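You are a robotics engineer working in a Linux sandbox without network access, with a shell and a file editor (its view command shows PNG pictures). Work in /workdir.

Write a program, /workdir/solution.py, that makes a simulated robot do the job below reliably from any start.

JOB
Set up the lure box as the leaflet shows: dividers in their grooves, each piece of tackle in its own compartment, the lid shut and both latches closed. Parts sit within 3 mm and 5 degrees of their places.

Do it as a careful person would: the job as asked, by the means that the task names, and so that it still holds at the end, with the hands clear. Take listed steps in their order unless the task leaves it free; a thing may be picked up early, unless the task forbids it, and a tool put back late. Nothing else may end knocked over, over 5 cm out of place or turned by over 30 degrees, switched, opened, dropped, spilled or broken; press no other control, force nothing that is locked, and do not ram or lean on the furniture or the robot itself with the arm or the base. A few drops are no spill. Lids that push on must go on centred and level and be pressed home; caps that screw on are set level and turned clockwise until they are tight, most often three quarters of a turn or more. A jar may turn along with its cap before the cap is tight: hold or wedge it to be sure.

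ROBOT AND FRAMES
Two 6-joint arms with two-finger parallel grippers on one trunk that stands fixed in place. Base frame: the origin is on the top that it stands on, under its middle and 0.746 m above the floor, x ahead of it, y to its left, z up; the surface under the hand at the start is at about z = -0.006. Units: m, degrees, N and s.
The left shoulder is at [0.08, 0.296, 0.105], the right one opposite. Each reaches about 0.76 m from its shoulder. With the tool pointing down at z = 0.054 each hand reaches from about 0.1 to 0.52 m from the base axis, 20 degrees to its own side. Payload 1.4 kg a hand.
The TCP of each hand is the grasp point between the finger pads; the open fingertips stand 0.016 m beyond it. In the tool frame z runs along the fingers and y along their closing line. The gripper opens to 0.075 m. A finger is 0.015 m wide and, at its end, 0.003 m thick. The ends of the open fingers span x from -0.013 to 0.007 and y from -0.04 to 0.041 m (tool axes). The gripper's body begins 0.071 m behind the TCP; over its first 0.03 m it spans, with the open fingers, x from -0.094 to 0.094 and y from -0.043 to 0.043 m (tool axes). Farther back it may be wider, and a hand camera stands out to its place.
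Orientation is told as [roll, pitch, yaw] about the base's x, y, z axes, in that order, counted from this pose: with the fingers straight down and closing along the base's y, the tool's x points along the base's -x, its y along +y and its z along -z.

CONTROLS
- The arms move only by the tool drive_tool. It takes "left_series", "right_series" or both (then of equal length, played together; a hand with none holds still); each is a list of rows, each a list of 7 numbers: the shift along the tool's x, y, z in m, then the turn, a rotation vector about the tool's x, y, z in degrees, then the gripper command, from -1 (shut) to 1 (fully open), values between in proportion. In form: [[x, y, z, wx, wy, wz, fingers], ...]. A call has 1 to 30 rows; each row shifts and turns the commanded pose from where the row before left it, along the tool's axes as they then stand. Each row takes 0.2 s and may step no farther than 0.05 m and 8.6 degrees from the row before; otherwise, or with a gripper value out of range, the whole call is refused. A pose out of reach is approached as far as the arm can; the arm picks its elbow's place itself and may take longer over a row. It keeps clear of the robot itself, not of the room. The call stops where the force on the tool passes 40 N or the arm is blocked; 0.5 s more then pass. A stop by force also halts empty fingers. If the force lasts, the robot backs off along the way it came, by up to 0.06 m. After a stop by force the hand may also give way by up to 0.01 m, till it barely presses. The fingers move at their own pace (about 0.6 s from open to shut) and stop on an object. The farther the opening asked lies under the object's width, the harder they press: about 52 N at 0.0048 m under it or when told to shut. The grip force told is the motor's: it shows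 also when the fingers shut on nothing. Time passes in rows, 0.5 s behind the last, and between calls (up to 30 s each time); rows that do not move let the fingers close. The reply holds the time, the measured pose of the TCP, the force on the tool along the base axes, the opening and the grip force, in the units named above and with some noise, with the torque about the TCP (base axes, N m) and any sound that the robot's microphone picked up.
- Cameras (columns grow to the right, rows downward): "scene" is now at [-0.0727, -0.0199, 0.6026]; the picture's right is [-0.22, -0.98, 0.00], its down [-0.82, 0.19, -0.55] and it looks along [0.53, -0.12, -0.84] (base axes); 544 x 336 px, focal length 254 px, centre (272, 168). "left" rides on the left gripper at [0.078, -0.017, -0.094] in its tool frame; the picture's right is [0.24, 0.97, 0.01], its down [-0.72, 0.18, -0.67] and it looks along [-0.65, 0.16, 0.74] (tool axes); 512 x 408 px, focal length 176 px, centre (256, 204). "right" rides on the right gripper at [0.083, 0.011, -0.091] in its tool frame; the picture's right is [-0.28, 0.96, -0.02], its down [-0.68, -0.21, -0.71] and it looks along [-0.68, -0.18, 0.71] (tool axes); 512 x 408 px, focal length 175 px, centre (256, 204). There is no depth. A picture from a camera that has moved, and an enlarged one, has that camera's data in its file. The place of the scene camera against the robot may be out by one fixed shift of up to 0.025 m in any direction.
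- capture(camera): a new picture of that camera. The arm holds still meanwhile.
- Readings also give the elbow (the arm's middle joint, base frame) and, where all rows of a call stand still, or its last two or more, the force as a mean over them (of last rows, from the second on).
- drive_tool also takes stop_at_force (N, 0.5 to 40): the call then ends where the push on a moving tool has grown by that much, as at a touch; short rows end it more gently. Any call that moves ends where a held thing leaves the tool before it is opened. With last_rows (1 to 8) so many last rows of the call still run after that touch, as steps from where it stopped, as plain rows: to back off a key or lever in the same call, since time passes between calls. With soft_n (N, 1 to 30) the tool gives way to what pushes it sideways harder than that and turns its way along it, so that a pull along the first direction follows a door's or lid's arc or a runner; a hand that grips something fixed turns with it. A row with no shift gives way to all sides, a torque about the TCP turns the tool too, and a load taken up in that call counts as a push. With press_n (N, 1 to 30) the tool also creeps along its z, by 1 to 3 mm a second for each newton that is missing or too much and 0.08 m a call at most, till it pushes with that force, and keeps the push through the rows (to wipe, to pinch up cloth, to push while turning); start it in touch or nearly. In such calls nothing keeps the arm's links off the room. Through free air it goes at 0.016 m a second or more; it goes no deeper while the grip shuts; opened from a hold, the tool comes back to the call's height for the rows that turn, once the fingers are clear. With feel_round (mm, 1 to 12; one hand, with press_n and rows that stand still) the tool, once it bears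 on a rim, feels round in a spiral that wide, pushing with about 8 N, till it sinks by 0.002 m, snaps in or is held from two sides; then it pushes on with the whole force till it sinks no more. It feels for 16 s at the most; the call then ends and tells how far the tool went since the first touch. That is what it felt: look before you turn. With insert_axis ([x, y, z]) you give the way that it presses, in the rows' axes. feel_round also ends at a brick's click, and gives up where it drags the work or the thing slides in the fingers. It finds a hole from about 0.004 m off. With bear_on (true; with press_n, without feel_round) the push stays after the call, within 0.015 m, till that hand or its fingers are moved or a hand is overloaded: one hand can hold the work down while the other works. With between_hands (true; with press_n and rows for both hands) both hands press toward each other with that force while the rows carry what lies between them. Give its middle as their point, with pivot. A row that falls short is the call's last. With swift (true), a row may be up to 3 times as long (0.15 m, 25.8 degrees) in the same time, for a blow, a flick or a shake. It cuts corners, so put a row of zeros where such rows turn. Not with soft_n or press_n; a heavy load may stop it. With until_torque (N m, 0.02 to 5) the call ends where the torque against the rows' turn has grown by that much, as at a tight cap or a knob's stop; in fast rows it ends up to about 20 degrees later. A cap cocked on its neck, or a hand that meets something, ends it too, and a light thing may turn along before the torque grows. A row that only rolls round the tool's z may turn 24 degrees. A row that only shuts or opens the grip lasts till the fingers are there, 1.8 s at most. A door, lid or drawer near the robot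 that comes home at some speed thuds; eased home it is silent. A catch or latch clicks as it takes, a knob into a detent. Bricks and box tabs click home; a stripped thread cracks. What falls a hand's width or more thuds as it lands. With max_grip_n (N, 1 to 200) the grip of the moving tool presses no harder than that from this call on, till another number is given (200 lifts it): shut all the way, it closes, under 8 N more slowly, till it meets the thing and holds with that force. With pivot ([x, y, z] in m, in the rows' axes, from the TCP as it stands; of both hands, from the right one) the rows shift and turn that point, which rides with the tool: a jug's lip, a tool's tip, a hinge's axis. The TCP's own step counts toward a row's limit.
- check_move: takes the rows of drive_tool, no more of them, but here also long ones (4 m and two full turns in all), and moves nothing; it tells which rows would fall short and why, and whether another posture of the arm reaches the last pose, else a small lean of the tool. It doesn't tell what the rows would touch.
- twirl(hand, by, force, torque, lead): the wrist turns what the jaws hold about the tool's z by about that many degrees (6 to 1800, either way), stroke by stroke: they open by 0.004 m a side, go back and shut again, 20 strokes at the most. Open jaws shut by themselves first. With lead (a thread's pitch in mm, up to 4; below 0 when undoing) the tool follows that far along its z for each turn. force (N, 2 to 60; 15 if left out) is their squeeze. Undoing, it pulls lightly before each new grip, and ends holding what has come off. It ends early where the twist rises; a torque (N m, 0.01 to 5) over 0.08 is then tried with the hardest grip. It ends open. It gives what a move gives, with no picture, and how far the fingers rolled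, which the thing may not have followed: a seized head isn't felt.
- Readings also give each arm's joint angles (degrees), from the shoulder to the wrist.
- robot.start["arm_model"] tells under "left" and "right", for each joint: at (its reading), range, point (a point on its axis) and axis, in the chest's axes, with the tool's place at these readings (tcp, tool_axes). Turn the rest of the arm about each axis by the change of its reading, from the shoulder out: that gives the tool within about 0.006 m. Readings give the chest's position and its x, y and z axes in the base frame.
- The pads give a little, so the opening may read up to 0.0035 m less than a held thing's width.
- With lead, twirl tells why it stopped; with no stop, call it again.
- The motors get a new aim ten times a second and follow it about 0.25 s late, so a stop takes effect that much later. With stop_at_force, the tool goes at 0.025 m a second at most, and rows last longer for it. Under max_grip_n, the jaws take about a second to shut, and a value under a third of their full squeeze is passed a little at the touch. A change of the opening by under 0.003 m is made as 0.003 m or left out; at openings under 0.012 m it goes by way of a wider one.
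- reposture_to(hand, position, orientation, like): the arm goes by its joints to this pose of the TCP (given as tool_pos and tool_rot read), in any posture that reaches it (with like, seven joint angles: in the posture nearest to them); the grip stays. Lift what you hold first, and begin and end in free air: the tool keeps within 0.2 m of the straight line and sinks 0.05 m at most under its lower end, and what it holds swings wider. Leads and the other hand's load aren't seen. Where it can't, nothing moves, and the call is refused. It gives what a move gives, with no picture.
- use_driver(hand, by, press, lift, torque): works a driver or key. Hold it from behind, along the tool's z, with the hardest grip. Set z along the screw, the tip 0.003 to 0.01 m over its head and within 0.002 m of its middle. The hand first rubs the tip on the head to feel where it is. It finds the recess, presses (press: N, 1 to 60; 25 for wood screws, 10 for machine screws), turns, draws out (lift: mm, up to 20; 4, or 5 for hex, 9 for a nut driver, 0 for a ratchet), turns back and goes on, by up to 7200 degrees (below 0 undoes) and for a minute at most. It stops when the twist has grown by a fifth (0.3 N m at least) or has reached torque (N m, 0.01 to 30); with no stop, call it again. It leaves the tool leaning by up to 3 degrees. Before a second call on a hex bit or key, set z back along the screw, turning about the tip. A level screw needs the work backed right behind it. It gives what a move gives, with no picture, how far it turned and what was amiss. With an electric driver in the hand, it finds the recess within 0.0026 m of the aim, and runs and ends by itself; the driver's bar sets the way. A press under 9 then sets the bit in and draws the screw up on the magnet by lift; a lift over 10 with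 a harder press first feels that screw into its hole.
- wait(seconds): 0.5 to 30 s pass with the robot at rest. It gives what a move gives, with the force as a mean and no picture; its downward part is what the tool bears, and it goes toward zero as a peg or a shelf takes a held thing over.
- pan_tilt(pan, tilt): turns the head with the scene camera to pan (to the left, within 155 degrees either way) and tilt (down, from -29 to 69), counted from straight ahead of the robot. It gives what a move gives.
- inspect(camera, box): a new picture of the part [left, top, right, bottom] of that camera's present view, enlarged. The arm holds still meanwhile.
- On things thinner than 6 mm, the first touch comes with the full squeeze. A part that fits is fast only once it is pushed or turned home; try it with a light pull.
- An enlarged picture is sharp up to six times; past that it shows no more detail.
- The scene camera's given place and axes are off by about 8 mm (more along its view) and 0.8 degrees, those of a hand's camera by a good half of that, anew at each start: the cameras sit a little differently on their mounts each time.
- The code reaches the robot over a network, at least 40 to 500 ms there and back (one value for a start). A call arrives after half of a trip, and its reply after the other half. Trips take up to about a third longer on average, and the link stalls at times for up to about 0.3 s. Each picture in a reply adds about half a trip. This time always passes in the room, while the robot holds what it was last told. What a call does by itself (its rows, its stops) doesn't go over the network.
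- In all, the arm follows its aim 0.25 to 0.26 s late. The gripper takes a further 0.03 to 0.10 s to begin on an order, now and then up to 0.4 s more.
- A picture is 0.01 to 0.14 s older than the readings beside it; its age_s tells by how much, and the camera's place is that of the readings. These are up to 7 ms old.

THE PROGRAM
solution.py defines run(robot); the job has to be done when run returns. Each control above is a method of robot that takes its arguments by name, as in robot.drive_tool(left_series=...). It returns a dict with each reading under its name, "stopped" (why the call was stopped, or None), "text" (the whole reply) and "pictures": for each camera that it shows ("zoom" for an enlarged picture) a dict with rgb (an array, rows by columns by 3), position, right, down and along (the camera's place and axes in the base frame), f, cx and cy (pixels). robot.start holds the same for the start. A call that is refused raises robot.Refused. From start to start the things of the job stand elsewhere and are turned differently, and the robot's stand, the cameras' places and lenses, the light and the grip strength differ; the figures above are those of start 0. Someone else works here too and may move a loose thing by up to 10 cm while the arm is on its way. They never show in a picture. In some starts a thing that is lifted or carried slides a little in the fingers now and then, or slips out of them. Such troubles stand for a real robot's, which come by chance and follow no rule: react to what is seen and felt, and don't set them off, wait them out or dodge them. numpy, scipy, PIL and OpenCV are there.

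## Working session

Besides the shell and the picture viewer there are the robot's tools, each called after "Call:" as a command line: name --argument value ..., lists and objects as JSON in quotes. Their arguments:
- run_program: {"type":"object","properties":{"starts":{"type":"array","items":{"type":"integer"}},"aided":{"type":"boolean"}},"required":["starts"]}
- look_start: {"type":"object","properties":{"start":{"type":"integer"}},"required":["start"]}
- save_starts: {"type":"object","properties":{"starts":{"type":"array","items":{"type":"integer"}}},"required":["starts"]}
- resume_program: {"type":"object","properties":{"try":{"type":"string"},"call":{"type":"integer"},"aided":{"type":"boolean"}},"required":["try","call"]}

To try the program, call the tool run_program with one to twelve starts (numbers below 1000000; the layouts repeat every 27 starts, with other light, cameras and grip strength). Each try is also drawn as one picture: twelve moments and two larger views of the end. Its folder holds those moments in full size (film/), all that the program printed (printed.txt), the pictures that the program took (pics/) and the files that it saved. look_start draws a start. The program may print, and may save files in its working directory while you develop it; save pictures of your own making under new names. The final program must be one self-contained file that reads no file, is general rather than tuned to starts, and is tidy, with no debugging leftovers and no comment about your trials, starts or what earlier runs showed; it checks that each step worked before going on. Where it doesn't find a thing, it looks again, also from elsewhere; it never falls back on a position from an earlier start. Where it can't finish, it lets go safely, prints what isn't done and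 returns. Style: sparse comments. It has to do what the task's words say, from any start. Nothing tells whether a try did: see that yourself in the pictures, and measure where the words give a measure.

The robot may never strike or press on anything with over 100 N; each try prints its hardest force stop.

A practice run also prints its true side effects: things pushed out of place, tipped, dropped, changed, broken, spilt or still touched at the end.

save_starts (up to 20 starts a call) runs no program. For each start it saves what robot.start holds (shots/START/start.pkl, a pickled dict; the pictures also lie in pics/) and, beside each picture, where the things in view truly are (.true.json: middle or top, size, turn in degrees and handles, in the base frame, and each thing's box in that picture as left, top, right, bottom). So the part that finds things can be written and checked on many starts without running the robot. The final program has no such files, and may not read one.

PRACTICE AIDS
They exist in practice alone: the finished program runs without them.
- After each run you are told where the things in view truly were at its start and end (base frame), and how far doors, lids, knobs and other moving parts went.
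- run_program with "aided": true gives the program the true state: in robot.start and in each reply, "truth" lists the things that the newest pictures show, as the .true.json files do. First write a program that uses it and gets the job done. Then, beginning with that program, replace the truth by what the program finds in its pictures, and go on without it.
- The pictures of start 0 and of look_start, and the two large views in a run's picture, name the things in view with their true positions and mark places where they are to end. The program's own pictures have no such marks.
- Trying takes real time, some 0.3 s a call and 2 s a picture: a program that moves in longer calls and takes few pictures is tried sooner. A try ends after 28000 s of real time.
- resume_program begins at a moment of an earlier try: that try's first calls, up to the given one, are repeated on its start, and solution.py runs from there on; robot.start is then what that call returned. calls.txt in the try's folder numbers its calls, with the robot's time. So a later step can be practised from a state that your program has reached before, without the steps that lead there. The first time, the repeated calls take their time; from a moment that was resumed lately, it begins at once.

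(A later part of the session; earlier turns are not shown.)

```bash
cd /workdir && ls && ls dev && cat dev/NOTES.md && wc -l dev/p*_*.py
```

```text
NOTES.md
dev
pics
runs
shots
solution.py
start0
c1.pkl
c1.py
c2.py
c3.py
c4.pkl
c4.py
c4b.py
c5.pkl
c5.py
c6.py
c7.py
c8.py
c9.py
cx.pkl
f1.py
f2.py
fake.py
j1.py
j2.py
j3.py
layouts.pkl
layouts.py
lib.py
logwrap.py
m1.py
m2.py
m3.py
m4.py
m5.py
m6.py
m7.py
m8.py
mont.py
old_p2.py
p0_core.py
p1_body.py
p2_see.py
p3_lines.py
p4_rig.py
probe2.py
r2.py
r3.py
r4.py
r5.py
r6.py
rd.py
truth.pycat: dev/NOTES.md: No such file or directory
```

```bash
cd /workdir && cat dev/p0_core.py dev/p1_body.py
```

```text
"""Stocks the lure box as its leaflet shows, then shuts the lid and both latches."""
import re

import cv2
import numpy as np
from scipy import ndimage
from scipy.optimize import least_squares
from scipy.spatial.transform import Rotation

rad, deg, norm = np.radians, np.degrees, np.linalg.norm
UP = np.array([0.0, 0.0, 1.0])
DOWN = np.diag([-1.0, 1.0, -1.0])


# ---------------------------------------------------------------- geometry

def rot(v):
    return cv2.Rodrigues(np.asarray(v, float))[0]


def rotvec(R):
    return Rotation.from_matrix(R).as_rotvec()


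def rx(a):
    return rot([rad(a), 0, 0])


def ry(a):
    return rot([0, rad(a), 0])


def rz(a):
    return rot([0, 0, rad(a)])


def unit(v):
    v = np.asarray(v, float)
    return v / (norm(v, axis=-1, keepdims=True) + 1e-12)


def wrap(a, period=360.0):
    return (a + period / 2) % period - period / 2


def pose(p=(0, 0, 0), R=None):
    T = np.eye(4)
    T[:3, 3] = p
    if R is not None:
        T[:3, :3] = R
    return T


def inv(T):
    return pose(-T[:3, :3].T @ T[:3, 3], T[:3, :3].T)


def apply(T, p):
    return np.asarray(p, float) @ T[:3, :3].T + T[:3, 3]


def shifted(T, d):
    return pose(T[:3, 3] + d, T[:3, :3])


def nudged(T, x):
    """T shifted by x[:3] and turned about its own origin by x[3:], both in the outer axes."""
    return pose(T[:3, 3] + x[:3], rot(x[3:6]) @ T[:3, :3])


def gap(A, B):
    """The nudge that takes A to B."""
    return np.r_[B[:3, 3] - A[:3, 3], rotvec(B[:3, :3] @ A[:3, :3].T)]


def yaw_of(T):
    return deg(np.arctan2(T[1, 0], T[0, 0]))


# ---------------------------------------------------------------- kinematics

ARM_BASE = {'left': np.array([0.06, 0.3, 0.105]), 'right': np.array([0.06, -0.3, 0.105])}
SHOULDER, UPPER, FORE, FORE_BEND, WRIST = 0.02, 0.26403, 0.25225, 13.75, 0.074
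FLANGE = np.array([0.044, 0.0, 0.1663])
Q_LOW = np.array([-148.0, -88, 2, -88, -88, -118])
Q_HIGH = np.array([148.0, 118, 175, 88, 88, 118])


def chain(side, q):
    """The tool's pose, and a point on each joint's axis with that axis."""
    Z = rz(q[0])
    out, across = Z[:, 0], Z[:, 1]

    def link(a):
        return np.sin(rad(a)) * out + np.cos(rad(a)) * UP

    shoulder = ARM_BASE[side] + SHOULDER * out
    elbow = shoulder + UPPER * link(q[1])
    wrist = elbow + FORE * link(q[1] + q[2] - FORE_BEND)
    knuckle = wrist + WRIST * link(q[1] + q[2] + q[3])
    R4 = Z @ ry(q[1] + q[2] + q[3])
    R = R4 @ rx(q[4]) @ rz(q[5])
    points = np.array([ARM_BASE[side], shoulder, elbow, wrist, knuckle, knuckle])
    axes = np.array([UP, across, across, across, R4[:, 0], R[:, 2]])
    return pose(knuckle + R @ FLANGE, R), points, axes


def fk(side, q):
    return chain(side, q)[0]


def ik(side, T):
    """Joint angles for a tool pose, or None where the arm is too short."""
    R = T[:3, :3]
    k = T[:3, 3] - R @ FLANGE - ARM_BASE[side]
    q0 = deg(np.arctan2(k[1], k[0]))
    L = rz(-q0) @ R
    pitch = deg(np.arctan2(L[0, 2], L[2, 2])) % 360
    M = ry(-pitch) @ L
    r = np.hypot(k[0], k[1]) - SHOULDER - WRIST * np.sin(rad(pitch))
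    h = k[2] - WRIST * np.cos(rad(pitch))
    c = (r * r + h * h - UPPER ** 2 - FORE ** 2) / (2 * UPPER * FORE)
    if abs(c) > 1:
        return None
    bend = np.arccos(c)
    q1 = deg(np.arctan2(r, h) - np.arctan2(FORE * np.sin(bend), UPPER + FORE * c))
    q2 = deg(bend) + FORE_BEND
    return np.array([q0, q1, q2, pitch - q1 - q2, deg(np.arctan2(-M[1, 2], M[2, 2])),
                     deg(np.arctan2(-M[0, 1], M[0, 0]))])


def read_pose(reply, side):
    a = reply[side + '_tool_rot']
    return pose(reply[side + '_tool_pos'], rz(a[2]) @ ry(a[1]) @ rx(a[0]) @ DOWN)


def jacobian(side, q):
    """The tool's nudge for a degree of each joint."""
    T, points, axes = chain(side, q)
    return rad(np.vstack([np.cross(axes, T[:3, 3] - points).T, axes.T]))


def read_joints(reply, side):
    """The joint readings, with their rounding evened out by the tool's."""
    q = np.array(reply[side + '_joint angles'])[[0, 1, 3, 4, 5, 6]] - [0, 0, 0, 0, 90, 0]
    weight = 1 / np.array([0.0001] * 3 + [0.001] * 3)
    J = jacobian(side, q) * weight[:, None]
    return q + np.linalg.solve(J.T @ J + np.eye(6) / 0.04 ** 2, J.T @ (weight * gap(fk(side, q), read_pose(reply, side))))


def weight_torques(side, q):
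    T, points, axes = chain(side, q)
    middles = np.vstack([(points[1:4] + points[2:5]) / 2, points[4], apply(T, [-0.04, 0, -0.1])])
    weights = 9.81 * np.array([1.2, 1.0, 0.45, 0.4, 0.8]) * (np.arange(1, 6) >= np.arange(6)[:, None])
    lever = weights @ middles - weights.sum(1)[:, None] * points
    return lever[:, 0] * axes[:, 1] - lever[:, 1] * axes[:, 0]


# ---------------------------------------------------------------- solids: blocks, and balls (x, y, z, radius)

def beads(a, b, n):
    return np.linspace(np.array(a, float), np.array(b, float), n)


def moved(T, balls):
    return np.c_[apply(T, balls[:, :3]), balls[:, 3]]


def block(T, lo, hi, rounding=0.0):
    """The span from lo to hi in the frame T; its upright edges may be rounded."""
    lo, hi = np.array(lo, float), np.array(hi, float)
    return T @ pose((lo + hi) / 2), (hi - lo) / 2, rounding


def drum(T, radius, bottom, top):
    return block(T, [-radius, -radius, bottom], [radius, radius, top], radius)


def corners(b):
    return apply(b[0], b[1] * np.array([[i, j, k] for i in (-1, 1) for j in (-1, 1) for k in (-1, 1)]))


class Solids:
    def __init__(self, blocks):
        self.blocks = list(blocks)
        self.T, self.half, self.rounding = (np.array([b[k] for b in blocks]) for k in range(3))

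    def distances(self, P, pick=slice(None)):
        T, half, r = self.T[pick], self.half[pick], self.rounding[pick, None]
        d = np.abs((P[None] - T[:, None, :3, 3]) @ T[:, :3, :3]) - half[:, None]
        x, y, z = d[..., 0] + r, d[..., 1] + r, d[..., 2]
        flat = np.hypot(np.maximum(x, 0), np.maximum(y, 0)) + np.minimum(np.maximum(x, y), 0) - r
        return np.hypot(np.maximum(flat, 0), np.maximum(z, 0)) + np.minimum(np.maximum(flat, z), 0)

    def clearance(self, balls, most=0.05):
        """The least distance to any of the balls, counted up to most."""
        middle = balls[:, :3].mean(0)
        size = (norm(balls[:, :3] - middle, axis=1) + balls[:, 3]).max()
        near = self.distances(middle[None])[:, 0] < size + most
        return min(most, (self.distances(balls[:, :3], near) - balls[:, 3]).min()) if near.any() else most


# ---------------------------------------------------------------- the robot's body

OPEN, TIP = 0.075, 0.0163


def finger_balls():
    """One finger, its pad in the plane y = 0: a triangle that thickens towards the hand."""
    z, back, front, thick = np.array([[-60, -50, -40, -20, -10, 0, 16], [-94, -66, -50, -33, -27, -20, -5],
                                      [12.5, 11.7, 11, 9.4, 8.7, 8, 6], [23, 22, 18, 10.5, 6.5, 4.3, 2.4]]) / 1000
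    rows = []
    for h in np.array([15, 11, 7, 3, -1, -5, -10, -15, -21, -28, -37, -48]) / 1000:
        r = np.interp(h, z, thick) / 2
        rows.append(beads([np.interp(h, z, back) + r, r, h, r], [np.interp(h, z, front) - r, r, h, r], 3 + int(h < 5)))
    return np.vstack(rows)


FINGER = finger_balls()
HEEL = beads([-0.088, 0.012, -0.069, 0.012], [0.002, 0.012, -0.069, 0.012], 6)
PALM = np.array([[x, y, -0.086, 0.018] for x in (-0.081, -0.056, -0.032, -0.007) for y in (-0.029, 0, 0.029)])
BARREL = beads([-0.044, 0, -0.115, 0.032], [-0.044, 0, -0.19, 0.032], 4)
STALK = {side: np.vstack([beads([0, 0, -0.125, 0.012], [0.09, y, -0.107, 0.012], 5), [0.09, y, -0.105, 0.026]])
         for side, y in (('left', -0.016), ('right', 0.016))}
MAST = [drum(pose(), 0.052, -0.02, 0.075), drum(pose(), 0.04, 0, 0.135), drum(pose(), 0.02, 0, 0.5)]
FRAME = MAST + [block(pose(p * [1, 1, 0]), [-0.037, -0.101, -0.02], [0.037, 0.101, 0.009]) for p in ARM_BASE.values()] + [
    drum(pose(p * [1, 1, 0]), 0.04, 0, 0.13) for p in ARM_BASE.values()]


def hand_parts(side, width):
    finger, heel, flip = FINGER + [0, width / 2, 0, 0], HEEL + [0, width / 2, 0, 0], [1, -1, 1, 1]
    return [finger, finger * flip, heel, heel * flip, PALM, BARREL, STALK[side]]


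def link_parts(side, q):
    """The tool's pose, and the wrist, forearm and upper arm."""
    T, (_, shoulder, elbow, wrist, knuckle, _), axes = chain(side, q)
    crook = elbow + 0.06 * rot(rad(FORE_BEND - 90) * axes[1]) @ unit(wrist - elbow)
    joint = np.array([[*wrist, 0.045], [*knuckle, 0.04], [*(knuckle - 0.06 * axes[4]), 0.042]])
    return T, [joint, beads([*crook, 0.05], [*wrist, 0.036], 7), beads([*shoulder, 0.042], [*elbow, 0.048], 7)]


def body_parts(side, q, width):
    T, links = link_parts(side, q)
    return [moved(T, part) for part in hand_parts(side, width)] + links
```

```bash
cd /workdir && cat dev/p2_see.py dev/p3_lines.py
```

```text
# ---------------------------------------------------------------- pictures and edge fitting

def camera_pose(pic):
    U, _, V = np.linalg.svd(np.array([pic['right'], pic['down'], pic['along']]).T)
    return pose(pic['position'], U @ V)


def sample(image, uv):
    uv = np.asarray(uv, np.float32)
    flat = uv.reshape(-1, 2)
    n = len(flat)
    grid = np.resize(flat, (n // 1024 + 1, 1024, 2)) if n > 1024 else np.resize(flat, (1, n + 1, 2))
    out = cv2.remap(image, grid, None, cv2.INTER_LINEAR, borderMode=cv2.BORDER_REPLICATE)
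    return out.reshape(-1, *image.shape[2:])[:n].reshape(uv.shape[:-1] + image.shape[2:])


class View:
    """A picture, the best guess of its camera's pose, and a mask of what hides the scene."""

    def __init__(self, pic, T):
        self.rgb = np.asarray(pic['rgb'], np.float32)
        self.grey = cv2.cvtColor(self.rgb, cv2.COLOR_RGB2GRAY)
        self.logs = np.log(cv2.GaussianBlur(self.rgb, (0, 0), 0.6) + 40)
        self.f, self.c, self.T = pic['f'], np.array([pic['cx'], pic['cy']]) - 0.5, T
        self.size = np.array(self.grey.shape[::-1])
        self.hidden = np.zeros(self.grey.shape, np.uint8)

    def pixels(self, C):
        return self.c + self.f * C[..., :2] / np.maximum(C[..., 2:], 1e-3)

    def project(self, P):
        return self.pixels(apply(inv(self.T), P))

    def rays(self, uv):
        xy = (np.asarray(uv, float) - self.c) / self.f
        return unit(np.concatenate([xy, np.ones_like(xy[..., :1])], -1)) @ self.T[:3, :3].T

    def on_level(self, uv, z):
        d = self.rays(uv)
        return self.T[:3, 3] + d * (z - self.T[2, 3]) / np.minimum(d[..., 2:], -1e-3)

    def inside(self, uv, margin=0):
        return ((uv >= margin) & (uv <= self.size - 1 - margin)).all(-1)

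    def shows(self, uv, margin=0):
        return self.inside(uv, margin) & (sample(self.hidden, uv) == 0)

    def paint(self, mask, points, grow=0.0):
        """Fills the outline of a convex solid given by points or balls."""
        points = np.asarray(points, float)
        C = apply(inv(self.T), points[:, :3])
        radius = grow + (points[:, 3] if points.shape[1] > 3 else np.zeros(len(C)))
        if radius.any():
            C = (C[:, None] + radius[:, None, None] * STAR).reshape(-1, 3)
        front = C[:, 2] > 0.01
        if not front.any():
            return mask
        if not front.all():
            a, b = C[front][::max(1, front.sum() // 24), None], C[~front][None, ::max(1, (~front).sum() // 24)]
            cut = a + (b - a) * (a[..., 2:] - 0.01) / (a[..., 2:] - b[..., 2:])
            C = np.vstack([C[front], cut.reshape(-1, 3)])
        hull = cv2.convexHull(np.clip(self.pixels(C), -3e4, 3e4).astype(np.float32))
        return cv2.fillConvexPoly(mask, np.round(hull).astype(np.int32), 255)

    def hide(self, points, grow=0.0):
        self.paint(self.hidden, points, grow)


STAR = unit([[i, j, k] for i in (-1, 0, 1) for j in (-1, 0, 1) for k in (-1, 0, 1) if i or j or k])


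def outline_pixels(view, C, N):
    """Pixels and picture normals of outline points C whose surface normals are N (camera axes)."""
    return view.pixels(C), unit(N[..., :2])


def find_edges(view, image, uv, normal, reach, least):
    """Along each normal, the offset at which the image rises most steeply, and whether it does."""
    steps = np.arange(-reach - 3, reach + 3.01, 0.5)
    along = normal[:, ::-1] * [1, -1]
    line = uv[:, None] + steps[:, None] * normal[:, None]
    profile = sum(sample(image, line + k * along[:, None]) for k in (-1.5, 0, 1.5)) / 3
    slope = ndimage.gaussian_filter1d(profile, 1.8, axis=1, order=1, mode='nearest') * 2
    peak = np.zeros_like(slope)
    middle = slope[:, 5:-5]
    peak[:, 5:-5] = middle * (middle >= slope[:, 4:-6]) * (middle > slope[:, 6:-4])
    k = np.clip((peak * (1 - 0.5 * (steps / (reach + 3)) ** 2)).argmax(1), 1, len(steps) - 2)
    i = np.arange(len(k))
    a, b, c = slope[i, k - 1], slope[i, k], slope[i, k + 1]
    offset = steps[k] + 0.25 * np.clip((a - c) / np.minimum(a - 2 * b + c, -1e-9), -1, 1)
    return offset, (peak[i, k] > least) & view.shows(uv + offset[:, None] * normal, 2)


def descend(residual, x, sigma, centre=None, rounds=4, soft=None):
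    """Least squares with a Gaussian prior; residuals beyond soft count less. Returns x and its covariance."""
    x, sigma = np.array(x, float), np.asarray(sigma, float)
    centre = np.zeros_like(x) if centre is None else centre
    for _ in range(rounds):
        r = residual(x)
        J = np.array([(residual(x + d) - r) / 1e-4 for d in np.diag(sigma * 1e-4)]).T
        w = np.ones_like(r) if soft is None else 1 / (1 + (r / soft) ** 2) ** 2
        cov = np.linalg.inv(J.T @ (J * w[:, None]) + np.eye(len(x)))
        x -= sigma * (cov @ (J.T @ (w * r) + (x - centre) / sigma))
    return x, cov * np.outer(sigma, sigma)


class Trace:
    """One outline in one view. place(x) is the model's pose in the camera; outline(eye) gives its points and normals."""

    def __init__(self, view, image, least, place, outline):
        self.view, self.image, self.least, self.place, self.outline = view, image, least, place, outline

    def points(self, x):
        M = self.place(x)
        P, N = self.outline(inv(M)[:3, 3])
        C = apply(M, P)
        uv, normal = outline_pixels(self.view, C, N @ M[:3, :3].T)
        keep = (C[:, 2] > 0.02) & self.view.shows(uv, 3)
        return P[keep], uv[keep], normal[keep], C[keep, 2]

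    def match(self, x, reach):
        P, uv, normal, depth = self.points(x)
        self.tried = len(P)
        self.scale = self.view.f / np.median(depth) if len(P) else 1.0
        offset, good = find_edges(self.view, self.image, uv, normal, max(1.5, reach * self.scale), self.least)
        self.P, self.normal, self.uv = P[good], normal[good], (uv + offset[:, None] * normal)[good]
        self.noise = np.hypot(0.35, 0.00015 * self.scale)

    def residual(self, x):
        return ((self.view.pixels(apply(self.place(x), self.P)) - self.uv) * self.normal).sum(1) / self.noise


def fit(traces, sigma, reach, x=None):
    """Draws outlines onto the edges within reach (m). Returns x, its covariance and the share that fits."""
    x = np.zeros(len(sigma)) if x is None else x
    for k in (1, 0.6, 0.35, 0.2, 0.1):
        for t in traces:
            t.match(x, max(reach * k, 0.0008))
        soft = np.concatenate([np.full(len(t.P), max(2.5, 0.7 * reach * k * t.scale / t.noise)) for t in traces])
        x, cov = descend(lambda y: np.concatenate([t.residual(y) for t in traces]), x, sigma, rounds=3, soft=soft)
    hits = sum((np.abs(t.residual(x)) < 2.5).sum() for t in traces)
    return x, cov, hits / max(12, sum(t.tried for t in traces))


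def search(trace, sigma, spread, tries=400):
    """A coarse start for fit: the x at which the image rises across most of the outline."""
    rng = np.random.default_rng(0)
    sigma = np.asarray(sigma, float)
    best = np.zeros((1, len(sigma)))
    for k in (1.0, 0.5, 0.25, 0.12):
        P, _, normal, depth = trace.points(best[0])
        if len(P) < 8:
            break
        d = max(1.5, spread * k * trace.view.f / np.median(depth))
        image = cv2.GaussianBlur(trace.image, (0, 0), d / 2)
        X = np.vstack([best, best[rng.integers(len(best), size=tries)] + rng.normal(size=(tries, len(sigma))) * sigma * k])
        uv = trace.view.pixels(np.array([apply(trace.place(x), P) for x in X]))
        rise = np.tanh((sample(image, uv + d * normal) - sample(image, uv - d * normal)) / (15 * trace.least))
        score = np.where(trace.view.shows(uv), rise, 0.3).mean(1) - 0.002 * ((X / sigma) ** 2).sum(1)
        best = X[np.argsort(-score)[:8]]
    return best[0]


def block_outline(lo, hi, eye, step, bevel=0.0):
    """Points and normals along the silhouette of a block with rounded edges."""
    lo, hi = np.array(lo, float) + bevel, np.array(hi, float) - bevel
    P, N = [np.zeros((0, 3))], [np.zeros((0, 3))]
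    for a, b, c in ((0, 1, 2), (1, 2, 0), (2, 0, 1)):
        for sb in (-1, 1):
            for sc in (-1, 1):
                vb, vc = (hi if sb > 0 else lo)[b], (hi if sc > 0 else lo)[c]
                n = int((hi[a] - lo[a]) / step + 0.5)
                if n and ((eye[b] - vb) * sb > 0) != ((eye[c] - vc) * sc > 0):
                    p, normal = np.zeros((n, 3)), np.zeros(3)
                    p[:, a], p[:, b], p[:, c] = lo[a] + (np.arange(n) + 0.5) / n * (hi[a] - lo[a]), vb, vc
                    normal[b], normal[c] = eye[c] - vc, vb - eye[b]
                    normal = unit(normal) * np.sign(normal[b] * sb + normal[c] * sc)
                    P.append(p + bevel * normal)
                    N.append(np.tile(normal, (n, 1)))
    return np.vstack(P), np.vstack(N)


def behind(P, eye, blocks):
    """Which points have one of the blocks between them and the eye."""
    hit = np.zeros(len(P), bool)
    for T, half, _ in blocks:
        I = inv(T)
        e = apply(I, eye)
        d = apply(I, P) - e + 1e-12
        a, b = (-half - e) / d, (half - e) / d
        near, far = np.minimum(a, b).max(1), np.maximum(a, b).min(1)
        hit |= (near < far) & (near < 1) & (far > 0)
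    return hit


# ---------------------------------------------------------------- straight edges

class Band:
    """Parallel straight edges that are searched for together.

    Each edge is (start, end, side, polarity): side points to where the picture is lighter,
    and polarity is how much an edge of the opposite sense still counts.
    """

    def __init__(self, *edges, blocks=(), weight=1.0, noise=0.00015):
        self.edges, self.blocks, self.weight, self.noise = edges, blocks, weight, noise

    def candidates(self, view, M, reach):
        """The band's two visible ends, their picture normal, and the best (score, end offsets in pixels)."""
        a, b = self.edges[0][:2]
        t = np.linspace(0, 1, int(np.clip(norm(np.subtract(b, a)) / 0.001, 20, 110)))[:, None]
        P = [np.array(e[0]) + t * np.subtract(e[1], e[0]) for e in self.edges]
        C = [apply(M, p) for p in P]
        seen = (C[0][:, 2] > 0.02) & ~behind(P[0], inv(M)[:3, 3], self.blocks)
        for c in C:
            seen &= view.shows(view.pixels(c), 3)
        if seen.sum() < 8:
            return None
        uv, depth = view.pixels(C[0][seen]), C[0][seen, 2]
        length = norm(uv[-1] - uv[0])
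        if length < 12:
            return None
        along = (uv[-1] - uv[0]) / length
        normal, s = np.array([along[1], -along[0]]), (uv - uv[0]) @ along / length
        scale = view.f / np.median(depth)
        far = max(1.5, reach * scale)
        step = min(0.5, far / 10)
        n, pad = int(far / step), int(2 / step)
        offsets = np.arange(-n - pad, n + pad + 1) * step
        score = 0
        for c, (_, _, side, polarity) in zip(C, self.edges):
            here = view.pixels(c[seen])
            sense = np.sign((view.pixels(c[seen][0] + 1e-4 * M[:3, :3] @ side) - here[0]) @ normal)
            line = here[:, None] + offsets[:, None] * normal
            rise = sample(view.logs, line + 0.7 * normal) - sample(view.logs, line - 0.7 * normal)
            rise = ndimage.uniform_filter1d(rise, 5, axis=0, mode='nearest') * sense
            light = rise.mean(2)
            g = np.hypot(np.where(light > 0, light, polarity * light), polarity * 2 * rise.std(2))
            top = ndimage.maximum_filter1d(g, 2 * pad + 1, axis=1) + 1e-6
            score = score + (g / top) ** 2 * top / (top + 0.06) * view.shows(line)
        ends = np.arange(-n, n + 1, 1 + n // 40)
        grid = np.stack(np.meshgrid(ends, ends, indexing='ij'), -1).astype(np.float32)
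        votes = sum(cv2.remap(row[None].astype(np.float32), grid @ np.float32([1 - k, k]) + np.float32(n + pad),
                              grid[..., 0] * 0, cv2.INTER_LINEAR) for row, k in zip(score, s))
        peaks = np.argwhere(votes == ndimage.maximum_filter(votes, 5))
        peaks = peaks[np.argsort(-votes[tuple(peaks.T)])[:4]]
        worth = self.weight * 2.5 * np.sqrt(length * len(s) / (np.ptp(np.flatnonzero(seen)) + 1))
        found = [(votes[tuple(p)] / len(s), ends[p] * step) for p in peaks]
        noise = np.hypot(0.2, self.noise * view.f / depth[[0, -1]])
        return P[0][seen][[0, -1]], normal, noise, worth, found


def fit_bands(sights, sigma, reach, x=None):
    """Fits parameters with the prior sigma (or a covariance) so that bands lie on their edges.

    A sight is (view, place, bands): place(x) is the model's pose in the camera, bands(eye) its edges.
    Returns x, its covariance and the mean strength of the edges (0 to 1).
    """
    prior = np.diag(np.square(sigma)) if np.ndim(sigma) == 1 else sigma
    x, cov, quality = np.zeros(len(prior)) if x is None else x, prior, 0.0
    for far in (reach, max(0.001, reach / 4), 0.0007):
        beam, most = [(0.0, 0.0, -x, prior)], 1e-6
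        for view, place, bands in sights:
            M, nearby = place(x), [place(x + d) for d in np.eye(len(x)) * 1e-6]
            for band in bands(inv(M)[:3, 3]):
                result = band.candidates(view, M, far)
                if result is None:
                    continue
                ends, normal, noise, worth, found = result
                J = np.array([(view.pixels(apply(N, ends)) - view.pixels(apply(M, ends))) @ normal for N in nearby]).T / 1e-6
                most += worth * len(band.edges)
                grown = [(cost - 0.2 * worth * len(band.edges), got, dx, C) for cost, got, dx, C in beam]
                for cost, got, dx, C in beam:
                    S = np.linalg.inv(J @ C @ J.T + np.diag(noise ** 2))
                    K = C @ J.T @ S
                    for score, offset in found:
                        miss = offset - J @ dx
                        grown.append((cost + miss @ S @ miss / 2 - worth * score, got + worth * score,
                                      dx + K @ miss, C - K @ J @ C))
                beam = sorted(grown, key=lambda h: h[0])[:24]
        x, cov, quality = x + beam[0][2], beam[0][3], beam[0][1] / most
    return x, cov, quality


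def block_edge(lo, hi, axis, sb, sc, eye, bevel, trim=0.003):
    """One rounded edge of a block as the eye sees it: start, end, outward direction, and which faces show."""
    b, c = (axis + 1) % 3, (axis + 2) % 3
    start, out = np.array(lo, float), np.zeros(3)
    start[b], start[c] = (hi if sb > 0 else lo)[b] - sb * bevel, (hi if sc > 0 else lo)[c] - sc * bevel
    faces = (eye[b] - start[b]) * sb > 0, (eye[c] - start[c]) * sc > 0
    out[[b, c]] = (eye[c] - start[c], start[b] - eye[b]) if faces[0] != faces[1] else (sb, sc)
    out = unit(out) * np.sign(out[b] * sb + out[c] * sc)
    start += bevel * out
    end = start.copy()
    start[axis], end[axis] = lo[axis] + trim, hi[axis] - trim
    return start, end, out, faces


def top_edge(lo, hi, axis, side, eye, bevel, trim=0.003):
    """A block's top edge along x or y: start, end, outward direction, and whether the side face shows."""
    start, end, out, faces = block_edge(lo, hi, axis, *((side, 1) if axis == 0 else (1, side)), eye, bevel, trim)
    return start, end, (side * np.eye(3)[1 - axis] if faces[axis] else out), faces[axis]


BOX = np.array([0.135, 0.085, 0.045])
WALL, FLOOR, PITCH, ROW = 0.003, 0.003, 0.044, 0.04175


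def box_bands(eye):
    lo, hi = BOX * [-1, -1, 0], BOX
    bands = []
    for axis, side in ((0, -1), (1, -1), (1, 1), (0, 1)):
        a, b = lo.copy(), hi.copy()
        (a if side > 0 else b)[1 - axis] = side * (BOX[1 - axis] - WALL)
        *outer, out, faced = top_edge(a, b, axis, side, eye, 0.0008)
        *inner, into, _ = top_edge(a, b, axis, -side, eye, 0.0008)
        bands.append(Band((*inner, -into, 0.3), (*outer, -out if faced else out, 0.4)))
    middle = [top_edge(lo * [1, 0, 1] - [0, WALL / 2, 0], hi * [1, 0, 1] + [0, WALL / 2, 0], 0, s, eye, 0.0008, 0.005)
              for s in (-1, 1)]
    bands.insert(1, Band(*[(a, b, -out, 0.3) for a, b, out, _ in middle]))
    for axis, side in ((0, -1), (1, -1), (1, 1), (0, 1)):
        if eye[1 - axis] * side > BOX[1 - axis] + 0.1 * eye[2]:
            a, b, out, _ = block_edge(lo, hi, axis, *((side, -1) if axis == 0 else (-1, side)), eye, 0.0005)
            bands.append(Band((a, b, out, 0.2), noise=0.0005))
    return bands
```

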